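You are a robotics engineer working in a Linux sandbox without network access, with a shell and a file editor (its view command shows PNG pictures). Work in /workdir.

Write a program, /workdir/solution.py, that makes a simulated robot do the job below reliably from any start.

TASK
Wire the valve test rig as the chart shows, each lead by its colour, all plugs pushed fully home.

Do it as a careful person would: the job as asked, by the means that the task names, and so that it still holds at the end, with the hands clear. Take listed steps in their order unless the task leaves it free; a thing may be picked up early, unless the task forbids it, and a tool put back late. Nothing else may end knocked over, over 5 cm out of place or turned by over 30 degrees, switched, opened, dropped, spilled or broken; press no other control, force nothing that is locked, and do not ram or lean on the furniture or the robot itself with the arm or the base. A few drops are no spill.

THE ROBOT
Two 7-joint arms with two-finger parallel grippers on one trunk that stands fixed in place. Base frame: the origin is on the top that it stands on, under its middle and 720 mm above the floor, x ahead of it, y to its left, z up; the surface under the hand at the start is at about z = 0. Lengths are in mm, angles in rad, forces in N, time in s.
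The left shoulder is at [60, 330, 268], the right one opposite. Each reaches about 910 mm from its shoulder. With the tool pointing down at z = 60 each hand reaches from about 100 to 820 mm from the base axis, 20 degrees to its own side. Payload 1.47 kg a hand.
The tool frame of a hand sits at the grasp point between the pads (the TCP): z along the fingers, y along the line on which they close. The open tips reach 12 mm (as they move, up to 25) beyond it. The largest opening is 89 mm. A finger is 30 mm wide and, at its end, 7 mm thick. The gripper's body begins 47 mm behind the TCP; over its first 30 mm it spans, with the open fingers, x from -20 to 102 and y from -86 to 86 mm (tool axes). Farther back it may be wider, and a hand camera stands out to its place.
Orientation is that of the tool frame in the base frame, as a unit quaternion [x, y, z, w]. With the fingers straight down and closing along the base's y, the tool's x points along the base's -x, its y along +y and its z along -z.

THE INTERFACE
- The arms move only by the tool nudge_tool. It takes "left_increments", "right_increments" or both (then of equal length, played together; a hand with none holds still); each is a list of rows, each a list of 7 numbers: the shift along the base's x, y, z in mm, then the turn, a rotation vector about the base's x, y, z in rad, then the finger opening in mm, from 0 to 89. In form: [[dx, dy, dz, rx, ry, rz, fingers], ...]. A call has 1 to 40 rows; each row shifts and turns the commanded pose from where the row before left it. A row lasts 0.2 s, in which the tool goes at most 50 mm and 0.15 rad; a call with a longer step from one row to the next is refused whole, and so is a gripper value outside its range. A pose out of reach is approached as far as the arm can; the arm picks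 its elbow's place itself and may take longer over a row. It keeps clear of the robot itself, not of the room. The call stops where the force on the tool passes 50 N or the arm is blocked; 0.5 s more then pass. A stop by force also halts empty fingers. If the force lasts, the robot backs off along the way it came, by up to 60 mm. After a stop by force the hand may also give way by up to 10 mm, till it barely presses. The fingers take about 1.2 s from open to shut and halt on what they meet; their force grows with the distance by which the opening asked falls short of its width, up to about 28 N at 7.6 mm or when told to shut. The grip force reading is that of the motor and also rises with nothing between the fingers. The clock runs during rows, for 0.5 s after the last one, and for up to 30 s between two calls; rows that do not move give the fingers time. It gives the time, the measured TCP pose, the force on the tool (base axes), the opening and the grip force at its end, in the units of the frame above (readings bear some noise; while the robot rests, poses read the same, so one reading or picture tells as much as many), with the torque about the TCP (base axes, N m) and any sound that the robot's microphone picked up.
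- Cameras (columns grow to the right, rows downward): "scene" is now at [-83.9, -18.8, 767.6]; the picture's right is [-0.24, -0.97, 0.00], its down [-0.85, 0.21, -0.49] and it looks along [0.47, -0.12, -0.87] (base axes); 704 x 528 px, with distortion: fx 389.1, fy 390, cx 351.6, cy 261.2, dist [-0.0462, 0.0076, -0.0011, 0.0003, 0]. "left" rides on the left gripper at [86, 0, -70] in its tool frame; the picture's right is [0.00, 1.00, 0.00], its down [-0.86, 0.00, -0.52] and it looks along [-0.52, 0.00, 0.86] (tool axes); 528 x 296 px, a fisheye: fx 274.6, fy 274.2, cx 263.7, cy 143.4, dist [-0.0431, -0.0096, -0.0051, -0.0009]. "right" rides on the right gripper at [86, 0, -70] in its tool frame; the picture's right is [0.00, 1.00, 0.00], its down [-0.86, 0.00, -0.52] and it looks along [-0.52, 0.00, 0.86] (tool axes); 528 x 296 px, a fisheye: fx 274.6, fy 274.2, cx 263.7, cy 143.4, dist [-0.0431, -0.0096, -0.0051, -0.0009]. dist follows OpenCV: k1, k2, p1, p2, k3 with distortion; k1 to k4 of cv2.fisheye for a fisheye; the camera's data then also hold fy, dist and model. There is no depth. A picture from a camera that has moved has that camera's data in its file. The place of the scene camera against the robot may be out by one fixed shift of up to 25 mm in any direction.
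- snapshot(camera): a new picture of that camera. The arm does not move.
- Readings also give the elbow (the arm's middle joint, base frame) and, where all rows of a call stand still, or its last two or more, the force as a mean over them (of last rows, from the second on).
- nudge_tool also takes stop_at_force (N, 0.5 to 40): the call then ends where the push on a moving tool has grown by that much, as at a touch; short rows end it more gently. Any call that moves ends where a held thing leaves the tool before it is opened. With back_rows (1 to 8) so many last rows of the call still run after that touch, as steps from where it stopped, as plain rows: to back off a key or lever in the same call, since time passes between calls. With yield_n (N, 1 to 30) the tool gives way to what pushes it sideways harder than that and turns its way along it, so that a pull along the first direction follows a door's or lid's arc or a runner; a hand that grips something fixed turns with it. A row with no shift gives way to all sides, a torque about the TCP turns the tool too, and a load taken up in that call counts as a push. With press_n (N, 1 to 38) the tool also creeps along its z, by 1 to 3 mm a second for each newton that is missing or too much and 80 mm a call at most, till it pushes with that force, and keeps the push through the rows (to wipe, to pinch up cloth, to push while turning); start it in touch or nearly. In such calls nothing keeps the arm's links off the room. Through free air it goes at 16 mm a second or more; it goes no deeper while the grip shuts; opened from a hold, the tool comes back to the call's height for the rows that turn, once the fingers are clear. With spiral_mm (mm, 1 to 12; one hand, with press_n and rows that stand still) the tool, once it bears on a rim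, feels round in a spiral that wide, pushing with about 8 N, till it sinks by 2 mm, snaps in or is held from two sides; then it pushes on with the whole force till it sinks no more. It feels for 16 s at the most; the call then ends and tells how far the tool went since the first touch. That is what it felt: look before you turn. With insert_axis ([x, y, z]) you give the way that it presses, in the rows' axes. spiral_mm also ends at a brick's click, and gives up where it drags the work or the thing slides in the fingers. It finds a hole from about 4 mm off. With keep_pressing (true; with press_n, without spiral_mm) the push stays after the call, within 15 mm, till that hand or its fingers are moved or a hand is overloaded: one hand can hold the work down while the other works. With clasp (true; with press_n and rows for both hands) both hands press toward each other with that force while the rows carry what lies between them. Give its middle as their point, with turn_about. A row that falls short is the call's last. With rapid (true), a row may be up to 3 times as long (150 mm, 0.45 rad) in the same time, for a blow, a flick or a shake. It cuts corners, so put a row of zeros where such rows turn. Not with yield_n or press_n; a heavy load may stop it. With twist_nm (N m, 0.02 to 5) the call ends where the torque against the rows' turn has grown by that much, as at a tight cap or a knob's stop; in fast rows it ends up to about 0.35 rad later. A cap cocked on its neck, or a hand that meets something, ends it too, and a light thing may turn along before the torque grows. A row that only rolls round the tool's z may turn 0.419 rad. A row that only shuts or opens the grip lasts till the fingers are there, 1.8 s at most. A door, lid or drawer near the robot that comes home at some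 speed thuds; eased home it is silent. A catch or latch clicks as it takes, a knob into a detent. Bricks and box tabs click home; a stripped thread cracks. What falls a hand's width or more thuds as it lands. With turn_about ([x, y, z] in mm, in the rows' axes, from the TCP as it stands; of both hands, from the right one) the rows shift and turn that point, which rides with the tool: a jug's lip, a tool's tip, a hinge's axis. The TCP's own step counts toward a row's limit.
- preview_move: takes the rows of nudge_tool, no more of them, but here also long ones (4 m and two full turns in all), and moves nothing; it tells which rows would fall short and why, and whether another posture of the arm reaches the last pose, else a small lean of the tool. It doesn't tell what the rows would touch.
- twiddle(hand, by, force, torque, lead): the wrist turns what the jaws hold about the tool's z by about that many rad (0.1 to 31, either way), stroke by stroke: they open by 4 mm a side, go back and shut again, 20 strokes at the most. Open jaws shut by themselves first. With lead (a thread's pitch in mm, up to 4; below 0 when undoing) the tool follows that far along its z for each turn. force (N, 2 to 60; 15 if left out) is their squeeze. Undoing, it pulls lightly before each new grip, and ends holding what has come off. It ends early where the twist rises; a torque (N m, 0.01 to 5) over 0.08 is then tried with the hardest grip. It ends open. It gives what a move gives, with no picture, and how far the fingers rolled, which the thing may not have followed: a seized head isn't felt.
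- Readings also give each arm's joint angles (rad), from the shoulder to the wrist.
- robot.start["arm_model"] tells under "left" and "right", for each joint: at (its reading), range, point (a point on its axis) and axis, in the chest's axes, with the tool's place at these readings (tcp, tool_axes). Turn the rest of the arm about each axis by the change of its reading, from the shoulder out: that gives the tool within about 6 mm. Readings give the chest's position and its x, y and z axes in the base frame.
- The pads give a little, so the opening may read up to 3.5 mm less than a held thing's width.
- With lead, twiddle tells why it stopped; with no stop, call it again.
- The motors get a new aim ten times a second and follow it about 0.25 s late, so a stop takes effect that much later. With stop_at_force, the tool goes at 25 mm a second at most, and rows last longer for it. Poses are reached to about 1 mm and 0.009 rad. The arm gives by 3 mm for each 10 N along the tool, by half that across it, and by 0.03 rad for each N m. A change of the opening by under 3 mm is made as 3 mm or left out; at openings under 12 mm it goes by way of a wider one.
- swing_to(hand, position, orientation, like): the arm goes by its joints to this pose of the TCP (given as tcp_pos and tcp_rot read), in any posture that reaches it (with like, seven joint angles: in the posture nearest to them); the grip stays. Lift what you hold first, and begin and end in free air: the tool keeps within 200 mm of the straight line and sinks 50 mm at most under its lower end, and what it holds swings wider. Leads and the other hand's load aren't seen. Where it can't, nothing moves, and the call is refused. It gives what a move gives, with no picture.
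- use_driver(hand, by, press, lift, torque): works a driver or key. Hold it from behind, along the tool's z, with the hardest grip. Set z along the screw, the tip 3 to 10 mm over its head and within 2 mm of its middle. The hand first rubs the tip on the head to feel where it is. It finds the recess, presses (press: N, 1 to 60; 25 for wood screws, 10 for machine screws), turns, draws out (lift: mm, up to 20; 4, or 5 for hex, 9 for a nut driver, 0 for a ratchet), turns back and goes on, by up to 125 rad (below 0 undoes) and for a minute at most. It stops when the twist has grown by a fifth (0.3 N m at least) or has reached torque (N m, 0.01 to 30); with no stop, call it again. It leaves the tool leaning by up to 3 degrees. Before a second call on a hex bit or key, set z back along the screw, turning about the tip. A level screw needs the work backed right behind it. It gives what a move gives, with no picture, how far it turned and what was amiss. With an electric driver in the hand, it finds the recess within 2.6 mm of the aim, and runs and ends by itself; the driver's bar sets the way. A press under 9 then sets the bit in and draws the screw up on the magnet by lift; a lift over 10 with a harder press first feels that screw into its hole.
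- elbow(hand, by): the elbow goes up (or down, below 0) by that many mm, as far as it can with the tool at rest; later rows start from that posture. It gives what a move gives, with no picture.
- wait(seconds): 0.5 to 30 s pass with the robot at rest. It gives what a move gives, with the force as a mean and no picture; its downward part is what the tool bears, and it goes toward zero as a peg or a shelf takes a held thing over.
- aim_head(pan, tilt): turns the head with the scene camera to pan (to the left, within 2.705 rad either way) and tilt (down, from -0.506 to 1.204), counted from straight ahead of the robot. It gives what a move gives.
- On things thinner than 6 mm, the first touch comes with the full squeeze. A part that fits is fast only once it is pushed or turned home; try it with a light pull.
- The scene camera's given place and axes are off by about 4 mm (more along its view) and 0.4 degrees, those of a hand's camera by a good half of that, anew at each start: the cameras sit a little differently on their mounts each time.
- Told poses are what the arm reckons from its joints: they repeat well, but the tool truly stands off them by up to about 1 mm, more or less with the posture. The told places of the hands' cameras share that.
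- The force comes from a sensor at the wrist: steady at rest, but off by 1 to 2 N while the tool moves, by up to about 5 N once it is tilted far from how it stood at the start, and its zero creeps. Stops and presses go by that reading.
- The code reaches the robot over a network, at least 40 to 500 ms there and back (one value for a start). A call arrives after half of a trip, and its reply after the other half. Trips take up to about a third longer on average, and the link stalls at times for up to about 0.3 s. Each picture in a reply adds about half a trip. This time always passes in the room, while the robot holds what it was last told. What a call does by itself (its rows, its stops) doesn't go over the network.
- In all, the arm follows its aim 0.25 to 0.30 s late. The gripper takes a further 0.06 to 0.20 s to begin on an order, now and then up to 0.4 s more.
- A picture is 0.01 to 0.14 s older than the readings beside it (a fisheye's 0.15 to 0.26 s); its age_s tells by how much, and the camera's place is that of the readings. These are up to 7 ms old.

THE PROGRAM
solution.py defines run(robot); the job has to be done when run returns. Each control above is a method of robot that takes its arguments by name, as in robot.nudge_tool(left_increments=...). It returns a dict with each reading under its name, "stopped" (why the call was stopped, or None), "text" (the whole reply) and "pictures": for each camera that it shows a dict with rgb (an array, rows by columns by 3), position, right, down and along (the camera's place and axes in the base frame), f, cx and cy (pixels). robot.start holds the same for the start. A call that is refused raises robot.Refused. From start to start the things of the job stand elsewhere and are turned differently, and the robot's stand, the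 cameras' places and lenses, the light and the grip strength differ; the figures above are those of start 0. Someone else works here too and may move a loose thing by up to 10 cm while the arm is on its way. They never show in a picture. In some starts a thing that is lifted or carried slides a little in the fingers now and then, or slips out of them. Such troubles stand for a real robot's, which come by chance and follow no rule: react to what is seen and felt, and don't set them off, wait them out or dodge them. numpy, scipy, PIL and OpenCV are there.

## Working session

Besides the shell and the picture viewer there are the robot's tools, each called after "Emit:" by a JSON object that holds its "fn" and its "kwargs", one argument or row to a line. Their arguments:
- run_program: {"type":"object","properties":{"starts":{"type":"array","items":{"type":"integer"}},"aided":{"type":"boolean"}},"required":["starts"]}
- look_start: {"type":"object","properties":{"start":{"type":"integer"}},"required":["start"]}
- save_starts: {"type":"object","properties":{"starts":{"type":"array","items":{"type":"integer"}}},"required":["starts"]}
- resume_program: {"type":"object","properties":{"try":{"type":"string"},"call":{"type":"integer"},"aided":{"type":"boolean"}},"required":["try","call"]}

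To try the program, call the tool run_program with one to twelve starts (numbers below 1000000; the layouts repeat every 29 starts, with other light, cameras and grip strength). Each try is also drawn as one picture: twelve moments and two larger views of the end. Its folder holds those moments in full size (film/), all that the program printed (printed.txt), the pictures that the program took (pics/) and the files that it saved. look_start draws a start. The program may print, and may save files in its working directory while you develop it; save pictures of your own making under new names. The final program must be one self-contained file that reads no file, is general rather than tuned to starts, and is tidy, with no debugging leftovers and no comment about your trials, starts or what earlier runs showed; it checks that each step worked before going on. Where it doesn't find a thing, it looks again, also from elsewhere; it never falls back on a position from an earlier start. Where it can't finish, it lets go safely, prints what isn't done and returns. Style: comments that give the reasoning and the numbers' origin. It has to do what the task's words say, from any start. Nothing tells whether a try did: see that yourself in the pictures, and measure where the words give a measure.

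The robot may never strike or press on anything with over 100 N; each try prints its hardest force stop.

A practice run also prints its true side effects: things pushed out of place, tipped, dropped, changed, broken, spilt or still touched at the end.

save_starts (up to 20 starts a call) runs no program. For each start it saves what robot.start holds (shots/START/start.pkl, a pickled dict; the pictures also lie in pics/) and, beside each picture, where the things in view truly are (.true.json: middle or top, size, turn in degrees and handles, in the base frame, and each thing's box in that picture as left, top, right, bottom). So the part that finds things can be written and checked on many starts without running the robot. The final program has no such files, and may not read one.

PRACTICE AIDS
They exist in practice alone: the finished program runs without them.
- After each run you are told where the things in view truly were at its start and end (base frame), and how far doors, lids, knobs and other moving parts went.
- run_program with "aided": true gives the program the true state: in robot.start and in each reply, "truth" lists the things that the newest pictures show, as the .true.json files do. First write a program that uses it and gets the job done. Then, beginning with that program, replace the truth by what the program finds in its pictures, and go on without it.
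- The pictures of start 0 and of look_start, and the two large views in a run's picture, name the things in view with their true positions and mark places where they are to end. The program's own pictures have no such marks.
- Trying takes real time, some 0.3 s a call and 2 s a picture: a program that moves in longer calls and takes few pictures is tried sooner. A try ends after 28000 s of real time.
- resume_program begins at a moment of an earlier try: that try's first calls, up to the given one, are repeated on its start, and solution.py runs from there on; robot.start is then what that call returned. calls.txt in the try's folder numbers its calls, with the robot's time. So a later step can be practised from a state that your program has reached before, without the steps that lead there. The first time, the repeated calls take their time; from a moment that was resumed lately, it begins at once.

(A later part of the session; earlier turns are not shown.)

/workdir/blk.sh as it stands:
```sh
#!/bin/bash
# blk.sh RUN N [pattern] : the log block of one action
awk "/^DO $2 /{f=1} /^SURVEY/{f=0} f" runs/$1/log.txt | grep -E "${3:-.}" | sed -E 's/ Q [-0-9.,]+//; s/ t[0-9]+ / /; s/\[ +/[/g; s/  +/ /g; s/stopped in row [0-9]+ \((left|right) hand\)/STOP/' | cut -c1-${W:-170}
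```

```bash
cd /workdir && ./blk.sh 026_start19 313 | cut -c1-330; ./blk.sh 026_start19 326 | cut -c1-330 | head -12; echo; ./blk.sh 026_start9 49 | cut -c1-330; echo;  ./blk.sh 026_start22 569 | cut -c1-330
```

```text
DO 313 connect left LIGHT socket [374.5 -120.9 40. ] aim [0. 0. 0.] [-85.4 146.5 27.1 -102.9 10. 0. ]
314 take<connect l nudge [0. 0. 0.] -> [280.5 213.4 449.7] [-1.9 0. 19.9] F [-0.7 0.1 -0.4] M [-2 -10 -1] op 23.7 g 0.0 gap 230 q4 1.76 q7 -2.60 
315 approach<take l swing -> [468.8 186. 567.4] [19.6 7.4 -49. ] F [-0.5 -0.1 -0.4] M [1 -11 -4] op 23.7 g 0.0 gap 147 q4 1.77 q7 -2.26 
316 approach<take l swing -> [492.2 -46. 644.2] [-3.8 20.8 -92.8] F [-0.7 -0.2 -0.4] M [-2 -6 1] op 23.7 g 0.0 gap 78 q4 1.21 q7 1.12 
PRINT LIGHT: the left arm was held up
317 park<let_go l swing -> [479.7 -138.3 746.7] [37.1 72.9 -164.2] F [-0.4 -0.4 0.2] M [-2 3 5] op 23.7 g 0.1 gap 86 q4 1.31 q7 0.36 
318 park<let_go l swing -> [428.6 -193.9 738.9] [115.9 26.6 93.1] F [-0.7 -0.1 -0.2] M [-4 -2 9] op 23.7 g 0.0 gap 106 q4 1.43 q7 -0.35 
319 park<let_go l swing -> [396.6 -154.1 634. ] [93.1 -23.9 59.5] F [-0.6 0.1 -0.4] M [-6 -7 7] op 23.7 g 0.2 gap 136 q4 1.54 q7 -1.11 
320 park<let_go l swing -> [363.2 0.1 512.8] [37.1 -23.6 14.2] F [-0.5 0.2 0.2] M [-2 -8 3] op 23.7 g 0.0 gap 178 q4 1.64 q7 -1.86 
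321 park<let_go l swing -> [279.7 213.5 449.7] [-1.8 -0.1 19.9] F [-0.5 0. -0.1] M [-1 -9 0] op 23.7 g 0.1 gap 227 q4 1.76 q7 -2.61 
322 scene_view<survey snap scene
323 survey<work l nudge [0. 0. 0.] -> [280. 213.1 449.8] [-1.9 0.1 19.9] F [-0.5 0.1 0. ] M [-3 -9 0] op 23.7 g 0.0 gap 226 q4 1.76 q7 -2.61 
324 survey<work snap left
325 survey<work r nudge [0. 0. 0.] -> [280. -586. 449.6] [-75.1 0.1 20. ] F [0.3 0.6 -0.5] M [-7 7 6] op 23.7 g 0.1 gap 61 q4 1.42 q7 2.92 
326 survey<work snap right
DO 326 connect left LIGHT socket [374.5 -120.9 40. ] aim [0. 0. 0.] [-86.2 146.6 27.1 -100.7 10. 0. ]
327 approach<take l swing -> [471.5 182.4 561.7] [20.7 8.7 -49.6] F [-0.7 -0.5 0. ] M [2 -8 -1] op 23.7 g 0.1 gap 141 q4 1.77 q7 -2.24 
327 approach<take swing_to REFUSED it found no way there; nothing moved -0.35,-0.39,1.00,1.79,-1.31,0.54,-1.88
328 approach<take l nudge [28.5 -236.7 65.3] -> [500.2 -53.8 625.8] [-3.8 20.6 -91.9] F [-0.5 -0.3 -0.8] M [-2 -13 3] op 23.7 g 0.0 gap 106 q4 1.78 q7 -1.84 
329 approach<take l swing -> [399.3 -209.4 377.9] [-64.9 35.6 -60.4] F [-0.7 -0.2 -0.6] M [-5 -11 8] op 23.7 g 0.1 gap 49 q4 1.82 q7 -1.58 
330 approach<take l swing -> [264. -41.7 190. ] [-100.7 -0. -10.1] F [-0.6 -0.1 -0.4] M [0 -12 1] op 23.7 g 0.1 gap 50 q4 1.83 q7 -1.20 
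331 approach<take l swing -> [276.6 -41.8 145.7] [-100.7 0. -10. ] F [-0.5 -0.2 -0.4] M [1 -10 1] op 23.7 g 0.0 gap 34 q4 1.87 q7 -1.32 
332 approach<take l swing -> [287.9 -42.1 102.4] [-100.7 0. -10. ] F [-0.6 0.1 -0.1] M [-2 -12 0] op 23.7 g 0.1 gap 35 q4 1.89 q7 -1.36 
333 take<connect l nudge [0. 0. 0.] -> [287.8 -42. 102.6] [-100.7 -0. -10.1] F [-0.5 -0.1 -0.5] M [-1 -9 0] op 23.7 g 0.1 gap 36 q4 1.89 q7 -1.36 
334 take<connect snap left
335 travel<take l swing -> [285.9 -40.1 51.5] [-101.3 -0.2 -10. ] F [-0.5 0. -0.7] M [-2 -9 0] op 23.7 g 0.1 gap 30 q4 1.94 q7 -1.48 
336 take<connect l nudge [0. 0. 0.] -> [285.8 -40.4 52.2] [-101.2 0. -10.1] F [-0.5 -0.1 -0.2] M [-1 -8 0] op 23.7 g 0.0 gap 31 q4 1.95 q7 -1.48 

DO 49 tow left HEAT A socket [373.8 224.5 40. ] aim [0. 0. 0.] [-41.8 122.9 29.1 -44.9 32.1 0. ] [-66.7 65.5 29.1 -14.8 32.1 0. ] BODY
50 take<tow l nudge [0. 0. 0.] -> [279.7 496.2 449.8] [62.9 0.1 20. ] F [0.1 0.2 0.5] M [-1 0 1] op 43.9 g 0.0 gap 135 q4 1.62 q7 2.78 
51 approach<take l swing -> [435.4 428.5 499.2] [4.1 -2.9 -27.7] F [-1.4 -0.7 -0.1] M [8 -20 6] op 43.9 g 0.2 gap 89 q4 1.87 q7 2.33 
52 approach<take l swing -> [463.7 320.3 634.2] [-20.4 15.5 -72.5] F [-2.1 -2. 1.5] M [15 11 38] op 43.9 g 0.0 gap 23 q4 2.12 q7 1.86 
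53 approach<take l swing -> [429.9 335.6 655.7] [-15. 11.6 -100.4] F [-1.8 -2.3 1.8] M [2 30 42] op 43.9 g 0.0 gap 125 q4 2.37 q7 1.38 
54 approach<take l swing -> [436.7 316.4 447.9] [-15.6 -1.1 -81.7] F [-2.1 -1.9 1.9] M [12 23 38] op 43.9 g 0.1 gap 203 q4 2.62 q7 0.93 
55 approach<take l swing -> [263.4 234.8 189.6] [-44.8 0.1 -32.2] F [-1.2 -1.1 1. ] M [19 -11 14] op 43.9 g 0.0 gap 89 q4 2.86 q7 0.42 
56 approach<take l swing -> [298. 234.1 146.7] [-45. 0. -32.2] F [-1.4 -1.2 1.2] M [22 -11 16] op 43.9 g 0.1 gap 121 q4 2.91 q7 0.58 
57 approach<take l swing -> [331.9 234.5 104. ] [-44.8 -0. -32. ] F [-1.1 -1. 1.1] M [18 -8 13] op 43.9 g 0.0 gap 144 q4 2.94 q7 0.82 
58 take<tow l nudge [0. 0. 0.] -> [331.9 234.6 104.1] [-44.7 0.1 -32. ] F [-1.3 -1. 1.1] M [18 -11 14] op 43.9 g 0.1 gap 144 q4 2.94 q7 0.82 
59 take<tow snap left
59 travel<take swing_to REFUSED it found no way there; nothing moved 1.68,-1.08,-1.35,3.05,1.26,-0.78,1.15
60 travel<take l nudge [0.3 0.7 -50. ] -> [332.6 235.2 54.2] [-44.8 -0. -32. ] F [-1.1 -0.7 1.3] M [16 -7 11] op 43.9 g 0.1 gap 106 q4 2.89 q7 0.41 
PRINT HEAT A: the left arm was held up
61 park<let_go l swing -> [332.4 234.9 103.3] [-44.8 0.1 -32.2] F [-1.2 -1. 0.9] M [17 -11 13] op 43.9 g 0.0 gap 138 q4 2.84 q7 0.33 
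62 park<let_go l swing -> [298.3 235.4 146.5] [-44.8 0.1 -32.2] F [-1.2 -0.9 1.1] M [17 -9 12] op 43.9 g 0.1 gap 113 q4 2.85 q7 0.25 
63 park<let_go l swing -> [263.8 234.8 190.6] [-44.8 0.1 -32.2] F [-1.2 -1.2 0.9] M [20 -10 15] op 43.9 g 0.0 gap 84 q4 2.84 q7 0.27 
64 park<let_go l swing -> [444.6 332.5 445.9] [-12.6 3. -81.5] F [-1.8 -2.5 1.8] M [11 21 43] op 43.9 g 0.1 gap 203 q4 2.58 q7 0.70 
65 park<let_go l swing -> [439.6 351.6 657.4] [-11.7 15.2 -101.5] F [-1.6 -2. 1.9] M [1 30 35] op 43.9 g 0.0 gap 107 q4 2.35 q7 1.25 
66 park<let_go l swing -> [469.7 333. 636.5] [-21. 18.1 -73.1] F [-2.5 -1.7 1. ] M [12 5 35] op 43.9 g 0.1 gap 21 q4 2.11 q7 1.76 
67 park<let_go l swing -> [435.9 435.8 500.6] [2.3 -2.7 -28.1] F [-1.3 -0.9 0.2] M [12 -16 8] op 43.9 g 0.1 gap 92 q4 1.86 q7 2.28 
68 park<let_go l swing -> [280. 495.9 449.8] [62.8 -0.1 19.9] F [0.4 0.1 0.5] M [1 4 0] op 43.9 g 0.1 gap 135 q4 1.62 q7 2.78 
69 scene_view<survey snap scene
70 survey<work l nudge [0. 0. 0.] -> [279.9 496.2 450.1] [62.7 -0.1 19.9] F [0.2 0. 0.7] M [3 2 0] op 43.9 g 0.2 gap 135 q4 1.62 q7 2.78 
71 survey<work snap left
72 survey<work r nudge [0. 0. 0.] -> [280. -303.8 450. ] [-19.1 0.1 20. ] F [0.1 0. 0.4] M [0 0 -1] op 23.6 g 0.0 gap 20 q4 1.82 q7 -2.81 
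73 survey<work snap right

DO 569 tow left LIGHT socket [423. 29.7 40. ] aim [-0.5 -0.3 -0.1] [-130.8 249.3 26.3 -68.8 5.7 0. ] [-170.1 401.4 26.3 -83.8 5.7 0. ]
570 take<tow l nudge [0. 0. 0.] -> [280.4 364.6 450. ] [34.7 -0.2 20. ] F [-0.3 -0.7 -0.5] M [9 -2 1] op 16.8 g 0.1 gap 239 q4 1.82 q7 -2.44 
571 approach<take l swing -> [411.2 192.1 517.9] [64.2 -31.2 39.1] F [-0.5 -0.1 -0.9] M [-7 -5 9] op 16.8 g 0.0 gap 246 q4 1.90 q7 -2.06 
572 approach<take l swing -> [522.6 150.2 607.2] [115.7 -12.7 83.6] F [-0.4 1.3 0.4] M [4 2 2] op 16.8 g 0.0 gap 208 q4 1.99 q7 -1.69 
573 approach<take l swing -> [597.7 208.4 541.1] [149.5 41.2 86.6] F [-0.5 1.1 1. ] M [10 13 -7] op 16.8 g 0.0 gap 155 q4 2.08 q7 -1.30 
574 approach<take l swing -> [525.6 239.5 349.1] [-107.1 53.6 2.1] F [-0.9 1.4 0.6] M [-8 0 -10] op 16.8 g 0.1 gap 122 q4 2.17 q7 -0.90 
575 approach<take l swing -> [292.2 211.9 250.2] [-68.8 -0. -5.9] F [-0.5 0. -0.2] M [3 -7 3] op 16.8 g 0.0 gap 120 q4 2.25 q7 -0.56 
576 approach<take l swing -> [292.3 211.8 200.4] [-68.8 0.1 -5.8] F [-0.9 0.3 -0.1] M [-4 -13 4] op 16.8 g 0.2 gap 132 q4 2.37 q7 -0.31 
577 approach<take l swing -> [292.5 211.9 150.7] [-68.8 -0. -5.9] F [-0.3 -0.2 -0.5] M [3 -4 3] op 16.8 g 0.0 gap 142 q4 2.47 q7 -0.15 
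578 approach<take l swing -> [292.3 211.9 100.9] [-68.8 0.1 -5.8] F [-0.4 0. 0. ] M [2 -6 3] op 16.8 g 0.0 gap 141 q4 2.54 q7 -0.04 
579 take<tow l nudge [0. 0. 0.] -> [292.2 212. 101.1] [-68.8 0.1 -5.8] F [-0.5 0. -0.2] M [1 -7 3] op 16.8 g 0.0 gap 141 q4 2.54 q7 -0.04 
580 take<tow snap left
581 travel<take l swing -> [286.5 209.2 51. ] [-70. -0.1 -5.7] F [-0.3 0. -0.6] M [1 -5 3] op 16.8 g 0.0 gap 118 q4 2.62 q7 0.13 
582 take<tow l nudge [0. 0. 0.] -> [286.5 209.3 50.8] [-70. -0. -5.8] F [-0.6 -0.4 -0.1] M [7 -9 4] op 16.8 g 0.0 gap 119 q4 2.62 q7 0.13 
583 take<tow snap left
584 take<tow l nudge stop [0.8 0.4 -6.5] -> [287.4 209.4 44.2] [-70.1 -0. -5.8] F [-0.8 0.2 -0.3] M [-2 -12 4] op 16.8 g 0.0 gap 115 q4 2.62 q7 0.14 
585 touch_down<take l nudge stop [-0.1 0.3 -21.9] -> [287.7 209.8 26.6] [-69.5 -0.1 -5.7] F [-0.2 -0.5 0.5] M [8 -7 3] op 16.8 g 0.1 gap 108 q4 2.63 q7 0.21 STOP: the for
586 take<tow l nudge [0. 0. 0.] -> [287.7 209.8 26.6] [-69.5 -0.1 -5.7] F [-0.6 -0.3 0.1] M [6 -8 4] op 3.2 g 28.3 gap 108 q4 2.63 q7 0.21 
587 lift<tow l nudge stop [0. 0. 25.] -> [287.5 210.2 51.9] [-69.5 -0.1 -5.7] F [-0.3 -0.3 -0.3] M [4 -4 3] op 3.2 g 28.4 gap 119 q4 2.62 q7 0.14 
588 travel<tow l swing -> [279. 248.9 51.7] [-69.5 -0.1 -5.7] F [-0.8 -0.2 -0.3] M [0 -11 3] op 3.2 g 27.7 gap 118 q4 2.69 q7 0.02 
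589 travel<tow l swing -> [270.5 286.7 50.9] [-70. 0.1 -5.7] F [-0.4 -0.2 -0.5] M [-1 -6 3] op 3.2 g 28.6 gap 119 q4 2.74 q7 -0.18 
590 travel<tow l swing -> [261.9 325. 50.9] [-76.8 -0.2 -5.7] F [-0.2 -0.4 -0.1] M [0 -7 2] op 3.2 g 28.4 gap 131 q4 2.77 q7 -0.43 
591 travel<tow l swing -> [256. 362.8 51.4] [-84.1 0.3 -6.2] F [4.5 -5.4 -0.2] M [3 -15 -8] op 3.6 g 27.6 gap 151 q4 2.77 q7 -0.70 
PRINT LIGHT: the left arm was held up
592 let_go<work l swing -> [261.9 324.3 50.8] [-76.9 -0.1 -5.5] F [-1. 0.3 0. ] M [0 -11 4] op 3.2 g 27.8 gap 131 q4 2.77 q7 -0.41 
593 let_go<work l swing -> [270.9 287.1 51.4] [-70.3 0. -5.4] F [-1.3 -0.1 -0.1] M [5 -13 6] op 3.2 g 27.2 gap 119 q4 2.74 q7 -0.17 
594 let_go<work l swing -> [279.2 249.1 51.3] [-69.8 -0.1 -5.5] F [-0.8 0.1 0.3] M [2 -5 5] op 3.2 g 28.3 gap 118 q4 2.69 q7 0.03 
595 let_go<work l swing -> [288.5 209.3 52. ] [-69.4 -0.2 -5.9] F [-0.6 0.3 -0.1] M [-3 -3 5] op 3.2 g 28.1 gap 117 q4 2.61 q7 0.12 
596 touch_down<let_go l nudge stop [0. 0. -29.7] -> [287.8 209.5 26.4] [-69.4 -0.2 -5.8] F [-0.7 0.1 0.2] M [5 -11 6] op 3.2 g 28.3 gap 107 q4 2.63 q7 0.20 STOP: the forc
597 let_go<work l nudge [0. 0. 0.] -> [287.7 209.4 26.7] [-69.4 -0.2 -5.8] F [-1.8 -0.7 1.1] M [4 -7 5] op 24.4 g 0.0 gap 108 q4 2.63 q7 0.20 
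598 let_go<work l nudge [0. 0. 25.] -> [288. 209.4 51.1] [-69.3 -0.1 -5.9] F [-0.9 0. -0.5] M [-1 -11 4] op 24.4 g 0.0 gap 118 q4 2.62 q7 0.13 
599 park<let_go l swing -> [292. 211.7 101.6] [-68.9 0.2 -5.6] F [-0.9 0. 0.2] M [0 -13 4] op 24.4 g 0.0 gap 142 q4 2.54 q7 -0.03 
600 park<let_go l swing -> [292.9 212.2 151.4] [-68.8 -0. -5.9] F [-0.4 -0.2 0. ] M [6 -5 3] op 24.4 g 0.0 gap 141 q4 2.46 q7 -0.15 
601 park<let_go l swing -> [292.2 211.8 200. ] [-68.9 0.1 -5.8] F [-0.7 -0.2 -0.2] M [4 -10 4] op 24.4 g 0.0 gap 132 q4 2.37 q7 -0.33 
602 park<let_go l swing -> [292.3 211.7 249.7] [-68.8 0.2 -5.7] F [-0.8 -0.1 -0.2] M [3 -11 4] op 24.4 g 0.0 gap 120 q4 2.25 q7 -0.55 
603 park<let_go l swing -> [525.8 240.2 348.8] [-107.1 53.2 2.2] F [-0.6 1.1 1.3] M [-5 6 -5] op 24.4 g 0.1 gap 121 q4 2.16 q7 -0.89 
604 park<let_go l swing -> [598.2 208.7 540.4] [149.3 41.2 86.8] F [-1.1 0.9 0.4] M [4 5 -1] op 24.4 g 0.0 gap 154 q4 2.08 q7 -1.29 
605 park<let_go l swing -> [522.3 150.4 607.3] [115.7 -12.7 83.4] F [-0.6 1. 0.5] M [4 2 4] op 24.4 g 0.0 gap 208 q4 1.99 q7 -1.69 
606 park<let_go l swing -> [410.9 192.2 517.4] [64.3 -31.5 39.2] F [-0.5 0.7 0.1] M [-6 -5 8] op 24.4 g 0.1 gap 247 q4 1.91 q7 -2.06 
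607 park<let_go l swing -> [280.5 365. 449.8] [34.9 -0.4 19.9] F [-0.4 -0.7 0.1] M [11 -5 2] op 24.4 g 0.0 gap 241 q4 1.82 q7 -2.44 
608 scene_view<survey snap scene
609 survey<work l nudge [0. 0. 0.] -> [280.6 364.9 449.7] [34.9 -0.1 20. ] F [-0.8 -0.4 -0.2] M [7 -10 4] op 24.4 g 0.1 gap 241 q4 1.82 q7 -2.44 
610 survey<work snap left
611 survey<work r nudge [0. 0. 0.] -> [279.9 -435.9 450. ] [-51.7 -0.2 20.1] F [0.4 0.7 0.2] M [-10 5 3] op 24.8 g 0.0 gap 66 q4 1.77 q7 -2.34 
612 survey<work snap right
```

```bash
cd /workdir && cat src/e_plan.py src/c_rig.py
```

```text
# -------------------------------------------------------------------- clearance and paths

# A pose is (x, y, z, yaw, tilt, roll) of the TCP. Along a route yaw is not wrapped, so that it
# also tells which way round the hand turns.

# The shut hand as balls in the tool frame: x, y, z, radius, and how far each moves along y
# for a millimetre of opening.
HAND_BALLS = np.array(
    [[x, y * side, z, r, spread * side] for side in (1, -1) for x, y, z, r, spread in (
        (8, 0, 17, 8, 0.5), (-8, 0, 17, 8, 0.5), (8, 6, -5, 9, 0.5), (-8, 6, -5, 9, 0.5),  # fingers
        (15, 7, 24.9, 0, 0.5), (-15, 7, 24.9, 0, 0.5),                                     # their corners
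        (0, 10, -26, 18, 0.5), (0, 39, -50, 19.5, 0.25), (0, 15, -55, 20, 0),              # links
        (0, 33, -80, 22, 0), (0, 16, -115, 38, 0), (-43, 12, -94, 16, 0))]                 # body
    + [[88, 0, -72, 24, 0], [50, 0, -85, 24, 0], [0, 0, -165, 48, 0]])           # camera, flange
ARM_RADII = vec(60, 60, 80, 62, 62, 60, 60, 75, 70, 55, 52, 66, 30)
MOTOR_ROOM = vec(122, 164)  # the robot keeps its wrist and its flange this far from a shoulder's motor
COLUMN_RADIUS = 60.0
BODY_RADIUS = 78.0          # the robot itself stops the gripper's axis this far from a column


def moved(pose, shift):
    return pose + np.r_[shift, 0, 0, 0]


def column_gap(points, hands=HANDS):
    return np.min([segment_distance(points, shoulder(hand) * (1, 1, 0), shoulder(hand))
                   for hand in hands], 0) - COLUMN_RADIUS


def hand_gap(rig, pose, opening=OPEN):
    """Least distance from the hand to the fixtures, the mast and the arms' columns."""
    axes = tool_axes(*pose[3:])
    balls = pose[:3] + (HAND_BALLS[:, :3] + HAND_BALLS[:, 4:] * opening * Y) @ axes.T
    return min((np.minimum(rig.gap(balls), column_gap(balls)) - HAND_BALLS[:, 3]).min(),
               column_gap(pose[:3] - 60 * axes[:, 2]) - BODY_RADIUS)


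def arm_balls(hand, joints):
    """The middles of ARM_RADII's balls, from the shoulder to the hand's camera. Shoulder, elbow
    and forearm bulge along their joints' axes."""
    elbow, wrist, tcp, axes = forward(hand, joints)
    hinge = turn(Z, -SIDE[hand] * np.atleast_2d(joints)[:, 0]) @ Y * -SIDE[hand]
    across, near = unit(np.cross(elbow - shoulder(hand), wrist - elbow)), (2 * elbow + wrist) / 3
    on_hand = [tcp + axes @ point for point in (-247 * Z, -160 * Z, -60 * Z, vec(88, 0, -72))]
    return np.stack([shoulder(hand) + 110 * hinge, shoulder(hand) - 60 * hinge,
                     (shoulder(hand) + elbow) / 2, elbow + 80 * across, elbow - 80 * across,
                     near + 55 * across, near - 55 * across, (elbow + 2 * wrist) / 3, wrist]
                    + on_hand, 1)


def arm_gap(rig, hand, joints, other):
    """Least distance from an arm's links to the room, to its own shoulder and to the other arm,
    which stands at the joint angles other."""
    other_hand = HANDS[hand == HANDS[0]]
    balls, others = arm_balls(hand, joints), arm_balls(other_hand, other)[0]
    links = balls[:, 2:10]
    room = np.minimum.reduce([rig.gap(links), links[..., 2] - 40, column_gap(links, [other_hand])])
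    apart = (cdist(balls.reshape(-1, 3), others) - ARM_RADII).min(1).reshape(balls.shape[:2])
    folded = [np.linalg.norm(balls[:, (8, 10)] - motor, axis=2) - MOTOR_ROOM
              for motor in (balls[:, :1], others[0])]
    return np.hstack([room - ARM_RADII[2:10], apart - ARM_RADII, *folded]).min(1)


def joint_move_is_clear(rig, hand, a, b, other):
    """Whether the joints can go straight from a to b with the hand high above the leads."""
    joints = np.linspace(a, b, int(abs(b - a).max() / 0.1) + 2)
    balls = arm_balls(hand, joints)[:, 10:]
    room = np.minimum.reduce([rig.gap(balls), column_gap(balls) - 12, balls[..., 2] - 120])
    return (room - ARM_RADII[10:]).min() > 3 and arm_gap(rig, hand, joints, other).min() > 10


def steps(waypoints):
    """Poses along a route, close enough for a swing to keep to a straight line."""
    poses = [waypoints[0]]
    for a, b in zip(waypoints, waypoints[1:]):
        stride = 70 if min(a[2], b[2]) < 160 else 110
        count = int(max(np.linalg.norm((b - a)[:3]) / stride, abs(b - a)[3:].max() / 0.45)) + 1
        poses += list(np.linspace(a, b, count + 1)[1:])
    return poses


@lru_cache(4096)
def rate_postures(rig, hand, pose, other):
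    """The usable postures for a pose, and their costs. Cheap is an upright elbow with room round
    it, no joint near its end and a wrist that is not straight."""
    options = postures(hand, vec(*pose[:3]), tool_axes(*pose[3:]))
    options = options[(options[:, 3] < 3.06) & (abs(options[:, 5]) > 0.2)]
    margin = np.minimum(options - JOINT_LOW, JOINT_HIGH - options)
    margin[:, 3] *= 2           # the elbow works close to its end all over this table
    margin[:, 5] = np.minimum(margin[:, 5], abs(options[:, 5]))
    cost = (8 * (np.maximum(0.5 - margin, 0) ** 2).sum(1) + options ** 2 @ (0.1, 0, 0.1, 0, 0.05, 0, 0)
            + ((566 - forward(hand, options)[0][:, 2]) / 120) ** 2)
    options, cost = options[cost < 9], cost[cost < 9]
    gap = arm_gap(rig, hand, options, other) if len(options) else cost
    return options[gap > 10], (cost + 3 * np.maximum(1 - gap / 50, 0) ** 2)[gap > 10]


def plan_postures(rig, hand, poses, other, start=None, finish=None):
    """The cheapest chain of postures through closely spaced poses, with little joint travel, or
    None. It begins at the joint angles start, and ends where the joints can go straight on to
    finish, if these are given."""
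    layers, links, total = [], [], 0.0
    for pose in poses:
        if start is not None and not layers:
            options, cost = start[None], np.zeros(1)
        else:
            options, cost = rate_postures(rig, hand, tuple(pose.round(3)), tuple(other))
        if layers and len(options):
            # With the upper arm upright, joints 1 and 3 trade against each other so fast that
            # the sampled postures lie wider apart.
            limit = 1.5 if len(layers[-1]) == 1 and abs(layers[-1][0, 1]) < 0.25 else 0.75
            way = total + np.where(cdist(options, layers[-1], "chebyshev") < limit,
                                   3 * cdist(options, layers[-1], "sqeuclidean"), np.inf)
            cost = cost + way.min(1)
            links.append(way.argmin(1))
        if not np.isfinite(cost).any():
            return None
        total = cost
        layers.append(options)
    if finish is not None:
        total = total + 0.1 * ((layers[-1] - finish) ** 2).sum(1)
    for index in np.argsort(total)[:np.isfinite(total).sum():3][:12]:
        if finish is None or joint_move_is_clear(rig, hand, layers[-1][index], finish, other):
            chain = [layers[-1][index]]
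            for options, link in zip(layers[-2::-1], links[::-1]):
                index = link[index]
                chain.append(options[index])
            return chain[::-1]
    return None


# ------------------------------------------------------------------------------- the rig

# Sockets as (place along the rig from the controller's middle, to the left; lead colour).
SOCKETS = {
    "LIGHT POWER": (315.0, "teal"), "VALVE A DRIVE": (227.5, "black"),
    "VALVE A HEAT": (182.5, "red"), "HEAT A": (112.5, "red"), "LIGHT": (67.5, "teal"),
    "DRIVE A": (22.5, "black"), "HEAT B": (-22.5, "red"), "DRIVE B": (-67.5, "black"),
    "TRIGGER": (-112.5, "yellow"), "VALVE B HEAT": (-182.5, "red"),
    "VALVE B DRIVE": (-227.5, "black"), "CAMERA TRIGGER": (-315.0, "yellow"),
}
# The chart: controller socket, and the unit's port that its lead goes to.
CHART = (("DRIVE A", "VALVE A DRIVE"), ("DRIVE B", "VALVE B DRIVE"), ("HEAT A", "VALVE A HEAT"),
         ("HEAT B", "VALVE B HEAT"), ("LIGHT", "LIGHT POWER"), ("TRIGGER", "CAMERA TRIGGER"))
SOCKET_HEIGHT, DISC_RADIUS = 40.0, 11.0

# Fixed things as boxes (low corner, high corner) in the rig's frame.
FIXTURES = np.array([
    [[-13, -385, 0], [110, 385, 2]],         # base plate, lower than it is: it may be touched
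    [[0, 280, 0], [60, 350, 88]],            # light
    [[0, 158, 0], [60, 252, 122]],           # valve A
    [[22, 168, 0], [50, 240, 190]],          # its syringe and knob
    [[0, -137, 0], [100, 137, 103]],         # controller
    [[0, -252, 0], [60, -158, 122]],         # valve B
    [[22, -242, 0], [50, -170, 190]],        # its syringe and knob
    [[0, -350, 0], [60, -280, 130]],         # camera
    [[110, -215, 0], [300, 215, 500]],       # chart
    [[290, -900, 0], [900, 900, 2000]],      # wall behind
    [[-900, -900, 0], [900, -595, 2000]],    # wall on the right
    [[-300, 640, 0], [300, 1200, 60]],       # work on the next bench
    [[-60, 740, 0], [300, 1200, 400]],       # its chart
], float)
# The scene camera's mast in the base frame: foot, bracket and post.
MAST = np.array([[[-55, -52, 0], [52, 52, 85]], [[-130, -30, 80], [76, 30, 120]],
                 [[-130, -25, 120], [5, 25, 900]]], float)


class Rig:
    """The rig's frame: origin on the table under the middle of the controller's face,
    x into the sockets."""

    def __init__(self, x, y, yaw=0.0):
        self.origin, self.yaw, self.axes = vec(x, y, 0.0), yaw, turn(Z, yaw)
        self.inward = self.axes[:, 0]
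        self.boxes = FIXTURES       # the seated plugs join these

    def to_base(self, points):
        return self.origin + np.asarray(points, float) @ self.axes.T

    def from_base(self, points):
        return (points - self.origin) @ self.axes

    def socket(self, name):
        return self.to_base([0.0, SOCKETS[name][0], SOCKET_HEIGHT])

    def gap(self, points):
        """Distance from points to the nearest fixed thing."""
        return np.minimum(box_distance(self.from_base(points), self.boxes), box_distance(points, MAST))

    def in_sight(self, view, points):
        """False where a fixed thing stands before a point."""
        return ~(behind_boxes(points, view.position, MAST[:2])
                 | behind_boxes(self.from_base(points), self.from_base(view.position), self.boxes))


def disc_contrast(view, places, edge):
    """For rows of (x, y, z, yaw) of the rig: the summed contrast of the eight coloured socket
    discs, between rings that run edge mm inside and outside their rims."""
    angle = np.arange(12) * np.pi / 6
    ring = np.multiply.outer([DISC_RADIUS - edge, DISC_RADIUS + edge],
                             [np.cos(angle), np.sin(angle)]).transpose(1, 0, 2)
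    x, y, z, yaw = places.T[:, :, None, None]
    total = 0
    for offset, colour in SOCKETS.values():
        if colour != "black":
            along = offset + ring[0]
            points = np.stack([x - along * np.sin(yaw), y + along * np.cos(yaw),
                               z + SOCKET_HEIGHT + ring[1]], -1)
            shade = view.shade(colour, points).mean(-1)
            total = total + shade[:, 0] - shade[:, 1]
    return total


def find_rig(views, near=None):
    """The rig that fits the socket discs in these views best, or None if few of them fit."""
    def fit(edge):
        return lambda places: sum(disc_contrast(view, np.insert(places, 2, 0, 1), edge)
                                  for view in views)

    if near is None:
        places = grid(np.arange(300, 520, 5), np.arange(-340, 260, 5), [0])
    else:
        places = grid(*[np.arange(-45, 46, 3)] * 2, [0]) + np.r_[near.origin[:2], near.yaw]
    best, score = climb(fit(4), places[fit(4)(places).argmax()], (2, 2, 0.015), 2)
    if score < 1.8:
        return None
    return Rig(*climb(fit(1.5), best, (1, 1, 0.006))[0])


def scene_mount(picture, rig):
    """The shift of the scene camera's place that puts the socket discs where the rig is."""
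    view = View(picture)

    def fit(edge):
        return lambda places: disc_contrast(view, np.insert(places, 3, rig.yaw, 1), edge)

    places = rig.origin + grid(*[np.arange(-36, 37, 4)] * 3)
    seen = climb(fit(2.5), places[fit(4)(places).argmax()], (2, 2, 2), 3)[0]
    return (rig.origin - seen) @ view.axes
```

```bash
cd /workdir && sed -n 56,61p runs/026_start19/log.txt | cut -c1-600; echo; grep -E "^(7[0-9]|8[0-2]) " runs/026_start19/log.txt | cut -c1-250; sed -n 55,59p runs/026_start19/calls.txt | cut -c1-700; ls runs/026_start19 runs/026_start19/film
```

```text
53 t84 approach<take r swing  -> [ 355.5 -391.9  353.1] [-68.   23.7 -17.3] F [ 0.2 -0.6  0.2] M [6 3 0] op 27.2 g 0.1 gap 200 q4 2.62 q7 -1.73 Q 0.24,-1.09,-0.24,2.62,-0.42,1.14,-1.73  
54 t86 approach<take r swing  -> [ 339.1 -184.   249.8] [ 38.9   0.  -32. ] F [ 0.2 -0.4 -0.3] M [6 0 5] op 27.2 g 0.0 gap 115 q4 2.92 q7 -2.91 Q 0.98,-1.19,-0.56,2.92,-0.65,0.83,-2.91  
55 t87 approach<take r swing  -> [ 339.3 -184.5  201.2] [ 38.4   0.1 -31.9] F [ 0.  -0.3  0.1] M [3 0 4] op 27.2 g 0.0 gap 110 q4 3.00 q7 -2.81 Q 1.00,-1.16,-0.74,3.00,-0.89,0.73,-2.81  
56 t89 approach<take r swing  -> [ 339.  -184.4  152.3] [ 38.5   0.1 -31.9] F [ 0.2 -0.4 -0.2] M [6 1 5] op 27.2 g 0.0 gap 109 q4 3.05 q7 -2.66 Q 1.05,-1.08,-0.99,3.05,-1.22,0.61,-2.66  
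57 t90 approach<take r swing  -> [ 344.  -183.3  118.5] [ 38.1  -0.6 -32.1] F [-1.2  0.1  1.7] M [4 0 5] op 27.2 g 0.0 gap 132 q4 3.04 q7 -2.48 Q 1.08,-0.83,-1.11,3.04,-1.48,0.38,-2.48  stopped (right hand): the force on the tool passed its limit at 50 N (the readings are fro
PRINT HEAT A: the right arm was held up

70 t116 approach<take r swing  -> [ 284.7 -513.4  457. ] [ 6.5 -0.  12.1] F [ 0.3  0.2 -0.2] M [-2  5  4] op 27.2 g 0.1 gap 132 q4 1.73 q7 1.78 Q -1.96,-0.75,0.74,1.73,0.30,2.02,1.78  
71 t118 approach<take r swing  -> [ 261.7 -478.   465.3] [92.4  5.2 18.5] F [0.2 0.2 0.5] M [-2  2 -2] op 27.2 g 0.1 gap 40 q4 2.02 q7 0.61 Q -1.23,-0.87,0.41,2.02,0.06,1.73,0.61  
72 t120 approach<take r swing  -> [ 281.2 -471.2  433.3] [-175.8   23.2   10.9] F [ 0.2 -0.3  0.5] M [ 4  3 -4] op 27.2 g 0.0 gap 56 q4 2.32 q7 -0.59 Q -0.55,-0.98,0.10,2.32,-0.15,1.43,-0.59  
73 t123 approach<take r swing  -> [ 355.5 -392.3  353. ] [-67.9  23.6 -17.4] F [ 0.3 -0.2  0. ] M [ 0  3 -3] op 27.2 g 0.0 gap 200 q4 2.62 q7 -1.73 Q 0.24,-1.09,-0.24,2.62,-0.42,1.14,-1.73  
74 t125 approach<take r swing  -> [ 338.6 -183.5  249.4] [ 38.6  -0.3 -32. ] F [ 0.2 -0.2 -0.1] M [3 2 4] op 27.2 g 0.0 gap 116 q4 2.92 q7 -2.90 Q 0.97,-1.18,-0.55,2.92,-0.65,0.83,-2.90  
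75 t126 approach<take r swing  -> [ 338.9 -184.2  200.9] [ 38.4  -0.1 -31.9] F [ 0.4 -0.3  0. ] M [3 4 5] op 27.2 g 0.0 gap 111 q4 3.01 q7 -2.80 Q 1.00,-1.16,-0.73,3.01,-0.89,0.73,-2.80  
76 t128 approach<take r swing  -> [ 339.3 -184.3  152.6] [ 38.3  -0.2 -32. ] F [ 0.4 -0.2 -0.1] M [3 4 5] op 27.2 g 0.1 gap 109 q4 3.05 q7 -2.66 Q 1.05,-1.08,-0.98,3.05,-1.23,0.61,-2.66  
77 t130 approach<take r swing  -> [ 339.1 -184.   104.2] [ 38.4  -0.2 -31.9] F [ 0.3 -0.2 -0.3] M [4 2 5] op 25.6 g 0.0 gap 122 q4 3.03 q7 -2.40 Q 1.09,-0.73,-1.16,3.03,-1.59,0.28,-2.40  
78 t131 take<tow r nudge [0. 0. 0.] -> [ 339.2 -184.   104.3] [ 38.4  -0.2 -31.9] F [ 0.3 -0.3 -0.3] M [4 1 5] op 25.6 g 0.0 gap 122 q4 3.03 q7 -2.40 Q 1.09,-0.73,-1.16,3.03,-1.59,0.28,-2.40  
79 take<tow snap right
80 t133 travel<take r swing  -> [ 342.6 -184.3   53.9] [ 38.5  -0.  -32.1] F [-2.1 -0.3  0.4] M [-1  8  4] op 25.6 g 0.1 gap 81 q4 2.94 q7 -2.07 Q 1.46,-0.84,-1.61,2.94,-2.10,0.43,-2.07  
81 t134 take<tow r nudge [0. 0. 0.] -> [ 342.7 -184.4   54. ] [ 38.5  -0.  -31.8] F [-2.8 -1.   0.8] M [-1  6  2] op 25.6 g 0.0 gap 81 q4 2.94 q7 -2.07 Q 1.46,-0.84,-1.61,2.94,-2.10,0.43,-2.07  
82 take<tow snap right
55 87.3 s swing_to
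56 88.8 s swing_to
57 90.4 s swing_to
58 92.0 s swing_to
59 93.4 s swing_to
runs/026_start19:
calls.txt
film
film.png
log.txt
meta.pkl
pics
printed.txt
solution.py

runs/026_start19/film:
00_0s.png
01_64s.png
02_147s.png
03_319s.png
04_516s.png
05_670s.png
06_880s.png
07_1057s.png
08_1240s.png
09_1419s.png
10_1577s.png
11_1699s.png
```

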